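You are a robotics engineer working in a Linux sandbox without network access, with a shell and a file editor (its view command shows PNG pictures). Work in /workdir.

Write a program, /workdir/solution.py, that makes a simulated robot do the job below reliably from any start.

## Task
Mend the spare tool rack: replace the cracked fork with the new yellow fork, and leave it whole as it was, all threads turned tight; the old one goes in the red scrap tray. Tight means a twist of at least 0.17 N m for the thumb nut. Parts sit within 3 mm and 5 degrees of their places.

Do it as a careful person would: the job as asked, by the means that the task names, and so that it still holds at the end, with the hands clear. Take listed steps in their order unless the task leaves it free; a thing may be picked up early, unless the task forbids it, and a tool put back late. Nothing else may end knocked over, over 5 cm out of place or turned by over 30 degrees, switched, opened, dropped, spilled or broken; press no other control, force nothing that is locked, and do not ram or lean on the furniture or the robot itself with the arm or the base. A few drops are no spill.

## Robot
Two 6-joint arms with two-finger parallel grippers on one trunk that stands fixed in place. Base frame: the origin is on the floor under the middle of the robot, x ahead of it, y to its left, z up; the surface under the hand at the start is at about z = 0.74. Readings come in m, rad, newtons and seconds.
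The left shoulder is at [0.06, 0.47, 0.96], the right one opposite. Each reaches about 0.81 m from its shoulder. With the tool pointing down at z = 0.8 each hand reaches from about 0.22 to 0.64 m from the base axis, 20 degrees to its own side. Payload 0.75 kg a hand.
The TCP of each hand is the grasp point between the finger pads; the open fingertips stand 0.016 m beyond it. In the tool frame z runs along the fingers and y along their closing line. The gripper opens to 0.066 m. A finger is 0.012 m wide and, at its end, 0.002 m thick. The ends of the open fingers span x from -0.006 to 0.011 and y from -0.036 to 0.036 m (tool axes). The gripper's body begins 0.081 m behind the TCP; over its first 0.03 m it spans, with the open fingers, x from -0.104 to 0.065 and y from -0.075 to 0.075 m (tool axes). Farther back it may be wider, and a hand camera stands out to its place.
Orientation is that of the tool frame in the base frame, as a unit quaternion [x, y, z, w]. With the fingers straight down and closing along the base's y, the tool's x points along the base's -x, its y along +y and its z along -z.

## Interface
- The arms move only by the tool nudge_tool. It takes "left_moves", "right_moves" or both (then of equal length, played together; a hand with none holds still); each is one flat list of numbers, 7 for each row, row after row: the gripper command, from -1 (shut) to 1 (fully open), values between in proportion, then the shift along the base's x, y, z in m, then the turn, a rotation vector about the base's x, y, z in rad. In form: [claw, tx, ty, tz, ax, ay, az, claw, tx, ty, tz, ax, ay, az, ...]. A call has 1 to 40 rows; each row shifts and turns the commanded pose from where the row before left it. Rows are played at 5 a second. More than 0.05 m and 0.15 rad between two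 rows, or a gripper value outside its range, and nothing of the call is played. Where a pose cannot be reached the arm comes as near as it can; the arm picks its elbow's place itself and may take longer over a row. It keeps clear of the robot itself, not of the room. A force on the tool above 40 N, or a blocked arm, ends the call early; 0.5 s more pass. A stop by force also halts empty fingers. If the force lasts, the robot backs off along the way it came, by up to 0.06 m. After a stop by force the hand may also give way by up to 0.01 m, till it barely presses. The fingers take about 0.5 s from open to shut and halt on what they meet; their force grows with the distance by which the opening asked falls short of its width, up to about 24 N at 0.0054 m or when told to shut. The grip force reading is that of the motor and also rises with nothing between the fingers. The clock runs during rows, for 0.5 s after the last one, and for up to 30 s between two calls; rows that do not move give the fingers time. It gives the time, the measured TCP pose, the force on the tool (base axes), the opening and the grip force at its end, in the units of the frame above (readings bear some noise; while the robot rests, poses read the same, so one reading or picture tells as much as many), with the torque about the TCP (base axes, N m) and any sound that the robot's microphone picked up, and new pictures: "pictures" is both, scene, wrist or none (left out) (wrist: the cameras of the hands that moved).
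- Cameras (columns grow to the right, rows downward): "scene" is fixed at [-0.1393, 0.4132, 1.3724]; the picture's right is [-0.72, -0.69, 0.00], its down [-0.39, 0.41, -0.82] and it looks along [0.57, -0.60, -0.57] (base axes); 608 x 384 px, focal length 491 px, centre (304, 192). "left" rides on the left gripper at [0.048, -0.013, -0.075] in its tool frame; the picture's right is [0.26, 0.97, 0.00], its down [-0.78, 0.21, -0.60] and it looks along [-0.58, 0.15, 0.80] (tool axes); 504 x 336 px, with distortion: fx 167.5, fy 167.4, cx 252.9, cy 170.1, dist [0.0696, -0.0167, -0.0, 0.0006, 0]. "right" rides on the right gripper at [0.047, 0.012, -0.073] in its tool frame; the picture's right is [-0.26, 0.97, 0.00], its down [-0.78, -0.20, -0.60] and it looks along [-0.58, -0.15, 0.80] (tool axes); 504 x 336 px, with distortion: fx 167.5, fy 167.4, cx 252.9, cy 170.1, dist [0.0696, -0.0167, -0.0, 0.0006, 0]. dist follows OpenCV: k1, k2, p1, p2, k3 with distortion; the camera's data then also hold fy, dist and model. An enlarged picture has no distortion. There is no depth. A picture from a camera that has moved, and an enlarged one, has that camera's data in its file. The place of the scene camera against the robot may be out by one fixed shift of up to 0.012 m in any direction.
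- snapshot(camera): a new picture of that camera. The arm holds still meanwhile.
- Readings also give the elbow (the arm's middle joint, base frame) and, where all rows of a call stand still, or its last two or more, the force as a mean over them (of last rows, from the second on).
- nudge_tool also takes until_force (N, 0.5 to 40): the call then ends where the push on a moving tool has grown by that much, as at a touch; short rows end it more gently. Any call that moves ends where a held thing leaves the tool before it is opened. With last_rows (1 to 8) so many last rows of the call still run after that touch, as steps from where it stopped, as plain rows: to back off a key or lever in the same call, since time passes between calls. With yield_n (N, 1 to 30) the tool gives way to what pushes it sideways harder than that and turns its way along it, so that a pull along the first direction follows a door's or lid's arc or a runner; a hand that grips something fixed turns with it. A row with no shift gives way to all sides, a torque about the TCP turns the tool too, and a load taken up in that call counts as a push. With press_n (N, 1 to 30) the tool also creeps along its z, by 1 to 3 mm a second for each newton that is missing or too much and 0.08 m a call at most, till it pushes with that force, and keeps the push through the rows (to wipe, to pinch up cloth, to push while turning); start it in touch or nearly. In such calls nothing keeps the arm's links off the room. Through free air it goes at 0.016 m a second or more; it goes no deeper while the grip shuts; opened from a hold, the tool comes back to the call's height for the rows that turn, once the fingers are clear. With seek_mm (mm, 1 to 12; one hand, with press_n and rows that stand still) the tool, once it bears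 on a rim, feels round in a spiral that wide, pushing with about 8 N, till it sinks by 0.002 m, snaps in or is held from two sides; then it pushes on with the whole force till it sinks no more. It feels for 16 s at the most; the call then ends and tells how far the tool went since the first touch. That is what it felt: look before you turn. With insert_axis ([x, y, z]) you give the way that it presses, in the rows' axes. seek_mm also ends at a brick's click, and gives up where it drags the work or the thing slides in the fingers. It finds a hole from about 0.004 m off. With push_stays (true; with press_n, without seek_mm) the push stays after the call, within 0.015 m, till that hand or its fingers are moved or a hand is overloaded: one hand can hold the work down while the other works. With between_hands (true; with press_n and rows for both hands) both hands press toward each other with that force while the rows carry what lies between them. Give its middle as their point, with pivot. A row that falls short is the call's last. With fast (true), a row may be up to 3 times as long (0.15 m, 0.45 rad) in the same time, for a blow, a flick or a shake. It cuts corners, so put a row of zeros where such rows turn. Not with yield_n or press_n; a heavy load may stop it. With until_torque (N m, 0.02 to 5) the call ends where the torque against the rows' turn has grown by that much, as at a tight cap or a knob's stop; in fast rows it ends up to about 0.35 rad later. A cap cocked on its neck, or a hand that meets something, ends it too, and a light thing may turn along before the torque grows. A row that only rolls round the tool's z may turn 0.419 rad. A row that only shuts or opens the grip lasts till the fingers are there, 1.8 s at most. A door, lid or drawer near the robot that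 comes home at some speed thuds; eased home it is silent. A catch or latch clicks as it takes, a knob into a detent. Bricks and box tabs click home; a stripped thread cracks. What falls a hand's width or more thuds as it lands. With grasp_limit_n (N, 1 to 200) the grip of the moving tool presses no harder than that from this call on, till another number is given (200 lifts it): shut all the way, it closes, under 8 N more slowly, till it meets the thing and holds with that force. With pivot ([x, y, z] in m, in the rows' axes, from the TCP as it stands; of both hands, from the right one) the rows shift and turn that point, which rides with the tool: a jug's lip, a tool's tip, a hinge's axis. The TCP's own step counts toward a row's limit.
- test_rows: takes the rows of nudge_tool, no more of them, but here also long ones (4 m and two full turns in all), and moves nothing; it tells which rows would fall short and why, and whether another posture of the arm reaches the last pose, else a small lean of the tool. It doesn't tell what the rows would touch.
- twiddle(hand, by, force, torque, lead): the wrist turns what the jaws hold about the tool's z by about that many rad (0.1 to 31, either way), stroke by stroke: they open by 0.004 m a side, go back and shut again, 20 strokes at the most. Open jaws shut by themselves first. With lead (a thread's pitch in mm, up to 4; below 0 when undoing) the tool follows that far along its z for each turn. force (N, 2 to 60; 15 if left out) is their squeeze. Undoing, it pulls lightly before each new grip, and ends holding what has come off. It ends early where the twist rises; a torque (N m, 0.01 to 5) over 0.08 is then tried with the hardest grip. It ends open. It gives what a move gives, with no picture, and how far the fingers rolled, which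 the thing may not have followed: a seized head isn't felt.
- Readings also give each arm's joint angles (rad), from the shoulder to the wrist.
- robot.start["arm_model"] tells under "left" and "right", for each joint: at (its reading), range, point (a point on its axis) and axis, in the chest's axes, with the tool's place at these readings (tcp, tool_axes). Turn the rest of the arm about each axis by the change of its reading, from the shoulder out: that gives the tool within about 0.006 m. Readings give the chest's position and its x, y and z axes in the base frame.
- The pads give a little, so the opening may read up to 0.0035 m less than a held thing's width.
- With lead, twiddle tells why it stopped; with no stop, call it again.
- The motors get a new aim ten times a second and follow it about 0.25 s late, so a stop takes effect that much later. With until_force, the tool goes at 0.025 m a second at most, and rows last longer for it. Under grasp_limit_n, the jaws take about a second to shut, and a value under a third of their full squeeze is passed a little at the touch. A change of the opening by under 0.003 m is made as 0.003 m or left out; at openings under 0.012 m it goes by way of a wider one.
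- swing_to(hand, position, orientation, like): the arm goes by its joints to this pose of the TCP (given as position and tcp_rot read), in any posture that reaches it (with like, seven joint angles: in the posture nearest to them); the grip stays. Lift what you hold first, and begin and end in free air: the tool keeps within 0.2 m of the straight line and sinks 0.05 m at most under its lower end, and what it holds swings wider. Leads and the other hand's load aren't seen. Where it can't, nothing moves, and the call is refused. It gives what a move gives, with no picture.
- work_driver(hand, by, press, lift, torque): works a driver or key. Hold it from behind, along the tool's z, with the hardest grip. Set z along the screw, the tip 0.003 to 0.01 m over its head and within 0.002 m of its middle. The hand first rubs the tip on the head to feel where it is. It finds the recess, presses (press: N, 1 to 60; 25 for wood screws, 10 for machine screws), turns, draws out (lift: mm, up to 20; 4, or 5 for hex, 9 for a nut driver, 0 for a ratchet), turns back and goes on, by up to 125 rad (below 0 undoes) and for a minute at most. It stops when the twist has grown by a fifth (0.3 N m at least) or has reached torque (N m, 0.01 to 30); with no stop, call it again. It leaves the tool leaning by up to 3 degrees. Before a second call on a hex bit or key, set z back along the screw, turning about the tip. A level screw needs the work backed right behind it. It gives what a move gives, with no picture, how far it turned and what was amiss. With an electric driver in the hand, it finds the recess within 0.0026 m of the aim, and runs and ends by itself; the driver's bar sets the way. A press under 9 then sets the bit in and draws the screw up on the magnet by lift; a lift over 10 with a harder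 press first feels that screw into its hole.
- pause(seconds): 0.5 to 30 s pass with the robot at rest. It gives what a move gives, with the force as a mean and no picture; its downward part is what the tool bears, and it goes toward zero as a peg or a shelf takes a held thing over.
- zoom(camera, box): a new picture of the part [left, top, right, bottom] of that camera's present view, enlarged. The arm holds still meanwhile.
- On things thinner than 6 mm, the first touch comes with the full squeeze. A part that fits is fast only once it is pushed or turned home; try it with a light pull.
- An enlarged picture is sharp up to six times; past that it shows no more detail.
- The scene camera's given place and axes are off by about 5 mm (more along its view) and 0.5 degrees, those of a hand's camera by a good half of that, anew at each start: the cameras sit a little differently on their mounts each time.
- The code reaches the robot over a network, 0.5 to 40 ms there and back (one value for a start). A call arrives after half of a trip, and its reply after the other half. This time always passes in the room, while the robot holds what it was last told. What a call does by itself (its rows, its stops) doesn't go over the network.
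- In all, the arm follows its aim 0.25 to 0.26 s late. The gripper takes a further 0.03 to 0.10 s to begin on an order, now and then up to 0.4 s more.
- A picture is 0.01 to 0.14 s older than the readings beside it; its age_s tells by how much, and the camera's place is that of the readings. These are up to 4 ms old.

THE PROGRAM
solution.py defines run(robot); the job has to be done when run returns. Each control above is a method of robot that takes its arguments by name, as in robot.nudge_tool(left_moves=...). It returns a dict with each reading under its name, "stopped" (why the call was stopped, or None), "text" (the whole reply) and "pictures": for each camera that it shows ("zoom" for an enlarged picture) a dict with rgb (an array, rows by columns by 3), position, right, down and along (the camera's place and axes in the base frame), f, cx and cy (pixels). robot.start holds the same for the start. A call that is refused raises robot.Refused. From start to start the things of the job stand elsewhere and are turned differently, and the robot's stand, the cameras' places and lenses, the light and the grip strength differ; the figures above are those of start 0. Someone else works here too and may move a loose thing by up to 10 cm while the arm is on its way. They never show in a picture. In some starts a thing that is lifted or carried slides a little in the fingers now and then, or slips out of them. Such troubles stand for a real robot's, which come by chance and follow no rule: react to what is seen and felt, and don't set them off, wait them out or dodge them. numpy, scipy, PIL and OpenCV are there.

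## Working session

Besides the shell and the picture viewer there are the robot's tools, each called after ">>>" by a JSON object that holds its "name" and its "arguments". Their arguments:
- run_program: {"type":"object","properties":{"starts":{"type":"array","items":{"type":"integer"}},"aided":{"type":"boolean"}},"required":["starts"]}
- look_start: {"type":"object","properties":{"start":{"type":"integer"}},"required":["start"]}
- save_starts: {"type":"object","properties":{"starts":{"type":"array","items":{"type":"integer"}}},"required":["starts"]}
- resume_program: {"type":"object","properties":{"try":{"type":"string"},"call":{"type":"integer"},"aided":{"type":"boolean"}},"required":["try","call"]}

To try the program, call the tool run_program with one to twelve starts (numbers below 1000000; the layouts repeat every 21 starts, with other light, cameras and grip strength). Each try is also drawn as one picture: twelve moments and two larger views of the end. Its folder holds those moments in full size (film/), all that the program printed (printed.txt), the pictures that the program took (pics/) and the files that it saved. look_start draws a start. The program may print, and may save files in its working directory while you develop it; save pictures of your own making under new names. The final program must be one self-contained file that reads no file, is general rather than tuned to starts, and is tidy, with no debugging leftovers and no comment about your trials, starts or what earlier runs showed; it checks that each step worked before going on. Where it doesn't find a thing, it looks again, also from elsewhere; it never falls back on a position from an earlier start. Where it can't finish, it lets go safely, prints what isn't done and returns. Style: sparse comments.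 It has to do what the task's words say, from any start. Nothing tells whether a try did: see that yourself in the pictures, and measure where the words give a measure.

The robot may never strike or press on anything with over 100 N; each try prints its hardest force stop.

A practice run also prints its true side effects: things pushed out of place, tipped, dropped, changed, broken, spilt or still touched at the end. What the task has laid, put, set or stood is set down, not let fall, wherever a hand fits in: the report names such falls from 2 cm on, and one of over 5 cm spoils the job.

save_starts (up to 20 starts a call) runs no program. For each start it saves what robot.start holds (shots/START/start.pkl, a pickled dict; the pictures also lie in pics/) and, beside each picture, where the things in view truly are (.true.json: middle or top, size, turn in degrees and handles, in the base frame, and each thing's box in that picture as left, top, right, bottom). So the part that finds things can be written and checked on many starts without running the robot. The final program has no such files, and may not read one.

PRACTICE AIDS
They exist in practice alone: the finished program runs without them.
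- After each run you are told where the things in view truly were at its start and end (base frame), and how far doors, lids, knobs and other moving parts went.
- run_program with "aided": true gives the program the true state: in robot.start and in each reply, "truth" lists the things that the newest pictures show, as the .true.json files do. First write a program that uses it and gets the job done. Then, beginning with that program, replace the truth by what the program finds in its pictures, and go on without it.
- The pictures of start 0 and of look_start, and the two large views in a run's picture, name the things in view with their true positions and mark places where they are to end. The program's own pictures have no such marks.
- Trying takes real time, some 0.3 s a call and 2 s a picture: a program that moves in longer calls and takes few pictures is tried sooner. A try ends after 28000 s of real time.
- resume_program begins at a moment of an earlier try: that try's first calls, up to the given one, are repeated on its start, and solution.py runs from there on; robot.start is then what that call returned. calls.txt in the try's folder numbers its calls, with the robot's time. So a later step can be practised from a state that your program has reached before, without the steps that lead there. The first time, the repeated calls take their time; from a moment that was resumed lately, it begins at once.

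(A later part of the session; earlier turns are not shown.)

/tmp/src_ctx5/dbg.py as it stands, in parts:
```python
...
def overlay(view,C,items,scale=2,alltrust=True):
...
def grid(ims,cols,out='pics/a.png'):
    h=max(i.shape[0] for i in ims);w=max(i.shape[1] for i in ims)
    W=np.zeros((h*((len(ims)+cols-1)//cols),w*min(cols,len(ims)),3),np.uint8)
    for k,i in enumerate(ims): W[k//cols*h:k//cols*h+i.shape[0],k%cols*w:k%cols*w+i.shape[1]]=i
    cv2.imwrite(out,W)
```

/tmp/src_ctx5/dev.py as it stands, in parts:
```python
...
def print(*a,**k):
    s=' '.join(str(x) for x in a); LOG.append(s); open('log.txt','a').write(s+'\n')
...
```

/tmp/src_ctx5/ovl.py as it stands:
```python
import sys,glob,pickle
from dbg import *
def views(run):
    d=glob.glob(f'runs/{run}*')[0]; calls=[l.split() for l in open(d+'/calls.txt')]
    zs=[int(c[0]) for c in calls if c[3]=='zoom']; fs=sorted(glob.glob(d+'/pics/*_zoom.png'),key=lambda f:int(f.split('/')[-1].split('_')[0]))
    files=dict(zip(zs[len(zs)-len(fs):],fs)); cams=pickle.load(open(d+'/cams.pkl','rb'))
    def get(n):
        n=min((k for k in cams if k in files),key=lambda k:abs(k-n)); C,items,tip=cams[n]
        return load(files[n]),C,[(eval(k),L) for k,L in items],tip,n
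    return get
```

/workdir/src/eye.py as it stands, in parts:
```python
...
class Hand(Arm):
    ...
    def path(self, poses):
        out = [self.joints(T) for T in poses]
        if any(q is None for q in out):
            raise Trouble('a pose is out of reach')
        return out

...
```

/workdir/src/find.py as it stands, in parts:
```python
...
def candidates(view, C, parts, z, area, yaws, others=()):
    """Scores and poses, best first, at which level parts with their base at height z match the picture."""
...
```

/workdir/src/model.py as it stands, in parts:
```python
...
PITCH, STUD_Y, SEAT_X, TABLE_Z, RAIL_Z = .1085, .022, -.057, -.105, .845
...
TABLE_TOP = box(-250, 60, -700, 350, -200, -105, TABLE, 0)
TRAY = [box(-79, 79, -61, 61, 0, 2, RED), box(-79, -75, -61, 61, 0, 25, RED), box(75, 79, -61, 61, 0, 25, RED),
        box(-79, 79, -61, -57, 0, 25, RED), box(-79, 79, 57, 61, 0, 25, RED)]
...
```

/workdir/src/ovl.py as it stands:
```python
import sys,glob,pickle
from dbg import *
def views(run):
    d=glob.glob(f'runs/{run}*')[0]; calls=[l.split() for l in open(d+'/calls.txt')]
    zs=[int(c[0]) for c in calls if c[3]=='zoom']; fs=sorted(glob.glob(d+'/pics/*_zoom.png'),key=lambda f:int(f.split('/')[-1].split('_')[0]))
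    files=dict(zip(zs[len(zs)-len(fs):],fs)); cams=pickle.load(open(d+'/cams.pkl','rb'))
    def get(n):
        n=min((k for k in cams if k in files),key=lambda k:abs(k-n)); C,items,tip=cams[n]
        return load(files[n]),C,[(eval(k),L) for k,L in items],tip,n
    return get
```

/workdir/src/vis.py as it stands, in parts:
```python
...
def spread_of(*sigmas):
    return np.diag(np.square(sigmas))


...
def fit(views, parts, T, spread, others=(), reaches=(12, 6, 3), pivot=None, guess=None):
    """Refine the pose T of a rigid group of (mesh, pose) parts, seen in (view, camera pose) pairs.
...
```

View /workdir/pics/a.png

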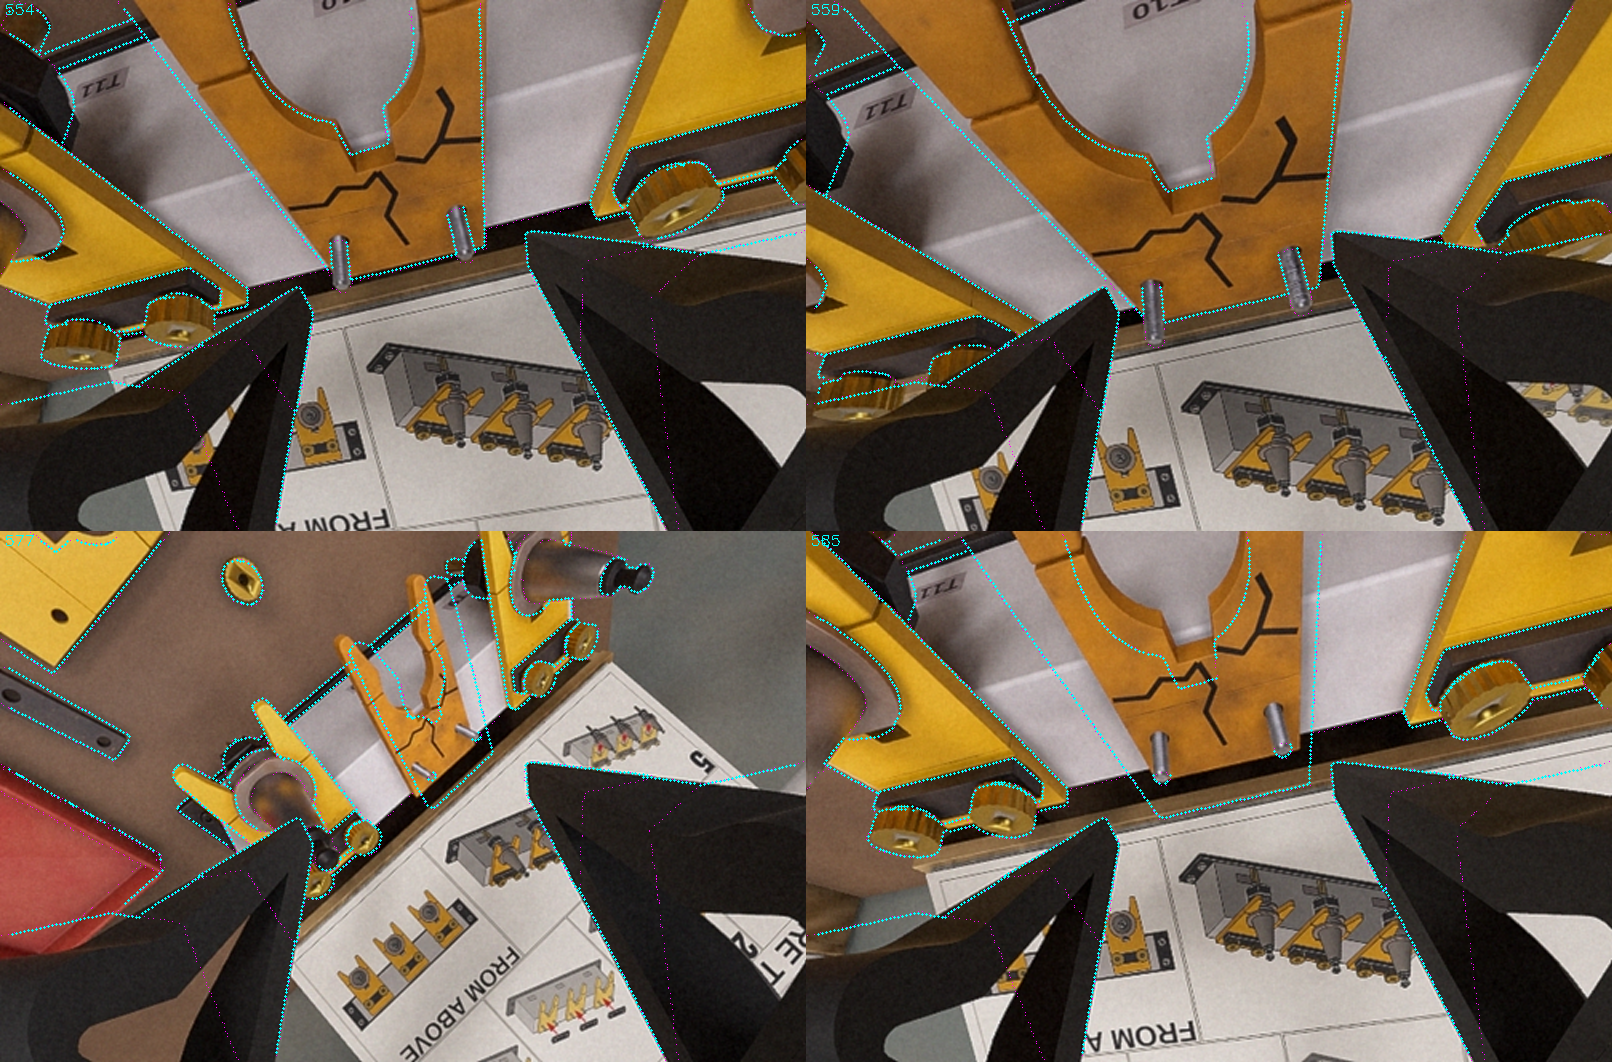

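```bash
cd /workdir; sed -n '/=== mount_new/,$p' runs/032_start106/log.txt | cut -c1-190 | head -n 75; echo; tail -n 75 runs/032_start110/log.txt | grep -v '^  File\|^    [a-z]*[.=(]\|~~' | cut -c1-190 | head -n 30
```

```text
=== mount_new call 438 t 1019
    measure 442 new fork 0.90 [-0.8  1.7  1.8] [ 0.1 -0.2  0.1]
    measure 445 new fork 0.92 [-0.1  0.2 -0.2] [-0.  -0.  -0.1]
    measure 447 new fork 0.95 [ 0.2  0.2 -0.1] [-0.  -0.  -0.1]
452  1044 down      [ 0.9 -1.2  0. ] [-0.3 -0.2  0.3] w66.0 | [-98.9 221.6 -99.1] [  -0.2   -0.2 -126.1] | ['[ -97.  220. -101.] yaw -126 tilt 0']
456  1049 lift      [0.7 0.  1.4] [ 0.  -0.3  0.1] w63.1
    measure 457 new fork 0.89 [0.5 0.  0.4] [-0.1 -0.8 -0.1]
457  1049 held      [0.2 2.  1.2] [-0.  -0.1 -0.1] w63.1 | [-98.3 222.8 -85.7] [  -1.1   -0.6 -126.3] | ['[-98. 221. -87.] yaw -127 tilt 0']
    look 462 0.71 [ 0.3  0.1 -0.1] [ 0.1 -0.1 -0. ]
    look 464 0.69 [ 0.1  0.2 -0.2] [ 0.2 -0.1  0. ]
    measure 465 new fork 0.90 [ 2.3  0.2 -1.9] [ 0.3  1.1 -0.1]
469  1082 over      [-0.4  0.4  0.2] [0.2 0.1 0.2] w63.1 | [-18.4   0.4  36.7] [0.2 0.1 0.2] | ['[-19.   1.  39.] yaw 0 tilt 1']
480  1097 probe     [  0.9  -0.4 -34. ] [-0.3 -0.5 -0.4] w63.1 | [-17.   -0.3   2.4] [-0.3 -0.5 -0.4] | ['[-18.   0.   5.] yaw 0 tilt 0']
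    look 485 0.68 [ 0.3 -0.4 -0.3] [ 0.1 -0.1  0. ]
    measure 486 new fork 0.85 [-0.4 -0.  -0.1] [ 0.2 -0.5  0.2]
486  1102 lies      [0. 0. 0.] [0. 0. 0.] w66.0 | [-18.    0.    4.5] [0. 0. 0.] | ['[-18.   0.   4.] yaw -1 tilt 0']
=== mount_clamp call 487 t 1102
    measure 490 clamp strip 0.93 [-0.1  0.3  0.1] [ 0.   0.  -0.1]
    measure 493 clamp strip 0.99 [ 0.4 -0.3  0.1] [ 0.  0. -0.]
    measure 496 clamp strip 0.98 [0.2 0.  0.1] [ 0.  0. -0.]
503  1127 down      [ 0.7  0.1 -0.1] [ 0.1 -0.2  0.2] w66.0 | [-161.5  139.1 -100.5] [ 0.   0.  39.5] | ['[-162.  139. -101.] yaw -140 tilt 0']
506  1130 lift      [-1.1  2.  -0.9] [0.6 0.3 0.1] w61.0
    measure 507 clamp strip 0.88 [-0.2 -0.  -0.8] [-0.1  1.4  0. ]
507  1130 held      [-0.1  2.4 -1.4] [0.8 0.2 0.1] w61.0 | [-160.8  140.1  -90.7] [ 0.4  1.2 39.7] | ['[-162.  140.  -90.] yaw -140 tilt 1']
    look 511 0.73 [ 0.1 -0.  -0.5] [ 0.1 -0.1  0. ]
    look 517 0.69 [ 0.3  0.1 -0.1] [ 0.1 -0.1 -0. ]
    measure 518 clamp strip 0.94 [-0.  0. -0.] [-0.  0. -0.]
526  1162 over      [-0.7 -0.1 -1.6] [ 0.2  0.1 -0.3] w61.0 | [-0.7 -0.1 34.4] [ 0.2  0.1 -0.3] | ['[-2.  1. 37.] yaw -180 tilt 1']
535  1173 probe     [  2.   -0.9 -25.9] [-0.3 -0.7 -0.4] w61.0 | [ 2.1 -0.9 10.1] [-0.3 -0.7 -0.4] | ['[ 0.  0. 13.] yaw -180 tilt 0']
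    look 540 0.72 [ 0.3  0.1 -0.4] [ 0.1 -0.1 -0.1]
    measure 541 clamp strip 1.00 [ 0.5 -0.9 -2.3] [ 0.   0.  -0.3]
541  1178 lies      [0. 0. 0.] [0. 0. 0.] w66.0 | [ 0.  0. 13.] [0. 0. 0.] | ['[ 1. -1. 13.] yaw -180 tilt 0']
=== tighten_thumb call 542 t 1178
    measure 545 thumb nut 0.98 [-0.1  0.2  0. ] [ 0. -0.  0.]
    measure 548 thumb nut 1.00 [0.2 0.  0. ] [ 0. -0.  0.]
    measure 554 thumb nut 1.00 [-0.3  0.2  0. ] [ 0.  0. -0.]
557  1202 down      [0.5 0.5 0.2] [ 0.2 -0.1  0. ] w34.1 | [-183.8   78.6  -98.1] [ -0.    0.  120.1] | ['[-182.   77.  -98.] yaw 113 tilt 0']
560  1205 lift      [ 1.4 -0.8  0. ] [ 0.1  0.1 -0.7] w19.5
    measure 561 thumb nut 1.00 [0.4 1.  1.2] [ 0.2 -0.2 -0. ]
561  1205 held      [ 2.2  1.4 -0.2] [ 0.1  0.3 -0.7] w19.5 | [-182.7   80.5  -85.1] [  0.8   0.3 119.4] | ['[-181.   79.  -85.] yaw 112 tilt 1']
    look 566 0.70 [-0.1 -0.1 -0.1] [ 0.1 -0.1 -0. ]
    look 573 0.74 [-0.2 -0.3  0.1] [ 0.1 -0.  -0. ]
    measure 574 thumb nut 1.00 [0. 0. 0.] [ 0. -0. -0.]
580  1249 over      [-0.2  0.5 -1.1] [ 0.2  0.3 -0.1] w19.5 | [-0.2 22.5 37.9] [  0.1   0.4 -60.5] | ['[-1. 23. 39.] yaw -68 tilt 1']
585  1255 probe     [  0.5  -0.1 -10.4] [-0.2 -0.2 -0.4] w19.5 | [ 0.5 21.9 28.6] [ -0.1  -0.3 -60.8] | ['[ 0. 22. 30.] yaw -68 tilt 0']
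587  1259 turned    [-0.9 -0.3 -1. ] [ 0.4  0.5 -0.1] w19.5
588  1260 pulled    [-0.4  0.   0.2] [ 0.1  0.1 -0. ] w19.5 | [-1.7 20.6 28.4] [  0.8  -0.3 179.5] | ['[ 0. 22. 30.] yaw 172 tilt 0']
590  1262 pulled    [-0.1  0.1  4.1] [ 0.3  0.2 -0.1] w19.5 | [-1.4 20.7 32.3] [  1.   -0.6 179.4] | ['[ 0. 22. 30.] yaw 172 tilt 0']
    look 599 0.72 [-0.  -0.4 -0.1] [ 0.1 -0.1 -0. ]
    measure 600 thumb nut 0.95 [-0.  -0.8 -2.5] [-0.5  0.2  0. ]
604  1290 over      [0.  0.2 0.3] [ 0.  -0.1  0.1] w19.5 | [ 0.  22.2 39.3] [  0.1  -0.  -60.3] | ['[ 1. 23. 38.] yaw -68 tilt 1']
608  1294 probe     [ 4.  -0.5 -5.7] [-0.6 -0.8  0. ] w19.5 | [ 4.  21.5 33.3] [ -0.1  -1.1 -60.3] | ['[ 3. 22. 34.] yaw -67 tilt 14']
    look 611 0.72 [-0.  -0.1  0. ] [ 0.2 -0.1 -0. ]
    measure 612 thumb nut 0.69 [0. 0. 0.] [-0. -0.  0.]
614  1300 over      [-0.5  0.2 -1.1] [ 0.2  0.2 -0.2] w19.5 | [-0.5 22.2 37.9] [  0.1   0.3 -60.6] | ['[-1. 23. 39.] yaw -67 tilt 15']
619  1305 probe     [ 2.  -0.6 -9.4] [-0.4 -0.7 -0.2] w19.5 | [ 2.1 21.4 29.6] [ -0.   -0.9 -60.6] | ['[ 0. 22. 30.] yaw -69 tilt 0']
621  1310 turned    [-1.8 -2.1  2.6] [-0.6  0.3 -0.2] w19.4
622  1311 pulled    [-0.7 -0.3  3. ] [ 0.2  0.3 -0.1] w19.2 | [-3.  19.2 32.2] [  0.5   0.1 179.3] | ['[ 0. 22. 30.] yaw 172 tilt 0']
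624  1313 pulled    [-0.3 -0.1  4.3] [ 0.2  0.4 -0.3] w19.2 | [-2.6 19.4 33.5] [  0.7   0.2 179.1] | ['[ 0. 22. 30.] yaw 172 tilt 0']
left hand: stopped in row 1 (left hand): the held thing left the tool; the commanded pose is now the measured one
    look 632 0.71 [ 0.1 -0.1 -0.1] [ 0.1 -0.1 -0. ]
    measure 633 thumb nut 0.44 [-2.6 -5.4 -2.8] [-0.1  0.1 -0. ]
641  1344 over      [ 1.3  0.4 -1.9] [ 0.1 -0.  -0.4] w0.0 | [ 1.3 22.4 37.1] [  0.1  -0.  -60.7] | ['[ 0. 22. 30.] yaw 174 tilt 0']
the thumb nut is not where it should be
    spot 646 thumb nut False
    spot 649 thumb nut False
    spot 652 thumb nut False
    spot 655 thumb nut False
    spot 658 thumb nut False
    spot 661 thumb nut False
    spot 664 thumb nut False
    spot 667 thumb nut False
    spot 670 thumb nut False
    spot 673 thumb nut False
    spot 676 thumb nut False

243   653 turned    [-0.3  0.8  3.8] [ 0.2 -0.3  0.2] w19.4
245   660 ready     [0.4 0.  0.8] [-0.2 -0.2  0.5] w34.3
246   665 turned    [-2.  -0.   0.6] [ 0.3  0.1 -0.2] w19.7
248   672 ready     [-0.  -0.4  0.8] [-0.1 -0.   0. ] w33.6
249   677 turned    [-1.9  0.1  0.8] [ 0.4 -0.2  0.1] w19.7
251   685 ready     [ 0.4 -0.3 -0.2] [ 0.2 -0.2 -0.1] w33.6
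252   690 turned    [-2.1 -0.1 -0.2] [ 0.   0.  -0.1] w19.7
255   699 ready     [-1.4 -0.5  0.3] [0.  0.2 0.4] w33.6
256   704 turned    [-1.6  0.   0.4] [0.1 0.2 0.2] w19.7
258   712 ready     [-0.8 -0.7  1. ] [-0.2 -0.1  0.4] w33.6
259   717 turned    [-1.7 -0.5  3.5] [0.2 0.2 0.2] w19.7
261   724 ready     [-0.7  0.2 -0.8] [0.3 0.5 0.3] w33.6
262   729 turned    [-1.4 -0.9  5.5] [ 0.1 -0.2  0.2] w19.7
266   739 ready     [-1.5 -0.5 -1.2] [-0.1  0.4  0.4] w33.6
267   744 turned    [-1.9 -1.   4.1] [-0.1 -0.   0.4] w0.0
270   748 plan (14, np.float64(-42.0), np.float64(48.0), np.float64(19.5)) [0. 0. 0.] [0. 0. 0.] w34.1
    look 273 0.68 [-0.1  0.6  0.1] [-0.1  0.  -0. ]
    look 275 0.63 [ 0.1  0.3 -0. ] [-0.2  0.  -0.1]
    measure 276 thumb nut 0.01 [-0.  0. -0.] [-0. -0.  0.]
the thumb nut is not where it should be
    spot 279 thumb nut False
    spot 282 thumb nut False
    spot 285 thumb nut False
    spot 288 thumb nut False
    spot 291 thumb nut False
    spot 294 thumb nut False
    spot 297 thumb nut False
    spot 300 thumb nut False
    spot 303 thumb nut False
    spot 306 thumb nut False
```

```bash
cd /workdir; python3 - <<'EOF'
import sys; sys.path.insert(0,'src')
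from ovl import *
from find import *
np.set_printoptions(precision=1,suppress=True)
ims=[]
for run,n in (('032_start101',444),('032_start105',500),('032_start100',456)):
    v,C,items,tip,n=views(run)(n); ims.append(overlay(v,C,items,1.3))
    hiding=[i for i in items if i[0] is not TABLE_TOP]
    for sc,T in candidates(v,C,[(m,np.eye(4)) for m in TRAY],TABLE_Z,(-.27,.11,-.5,.37),np.radians(np.arange(0,360,5)),hiding)[:1]:
        G,share,_=fit([(v,C)],[(m,np.eye(4)) for m in TRAY],T,spread_of(.008,.008,.002,.01,.01,.08),items,(10,6,3)); print(sc,T[:3,3]*1000,share,G[:3,3]*1000)
for run,n in (('032_start102',530),('032_start102',535),('032_start106',465)):
    v,C,items,tip,n=views(run)(n); ims.append(overlay(v,C,items,1.3))
grid(ims,3)
EOF
```

```text
0.41924584 [ -70. -295. -105.] 0.45263157894736844 [ -77.5 -295.1 -105.2]
0.37254196 [ -67.5 -295.  -105. ] 0.4411764705882353 [ -76.6 -294.7 -105.3]
0.4199706 [-122.5 -297.5 -105. ] 0.48863636363636365 [-121.3 -298.9 -105. ]
```

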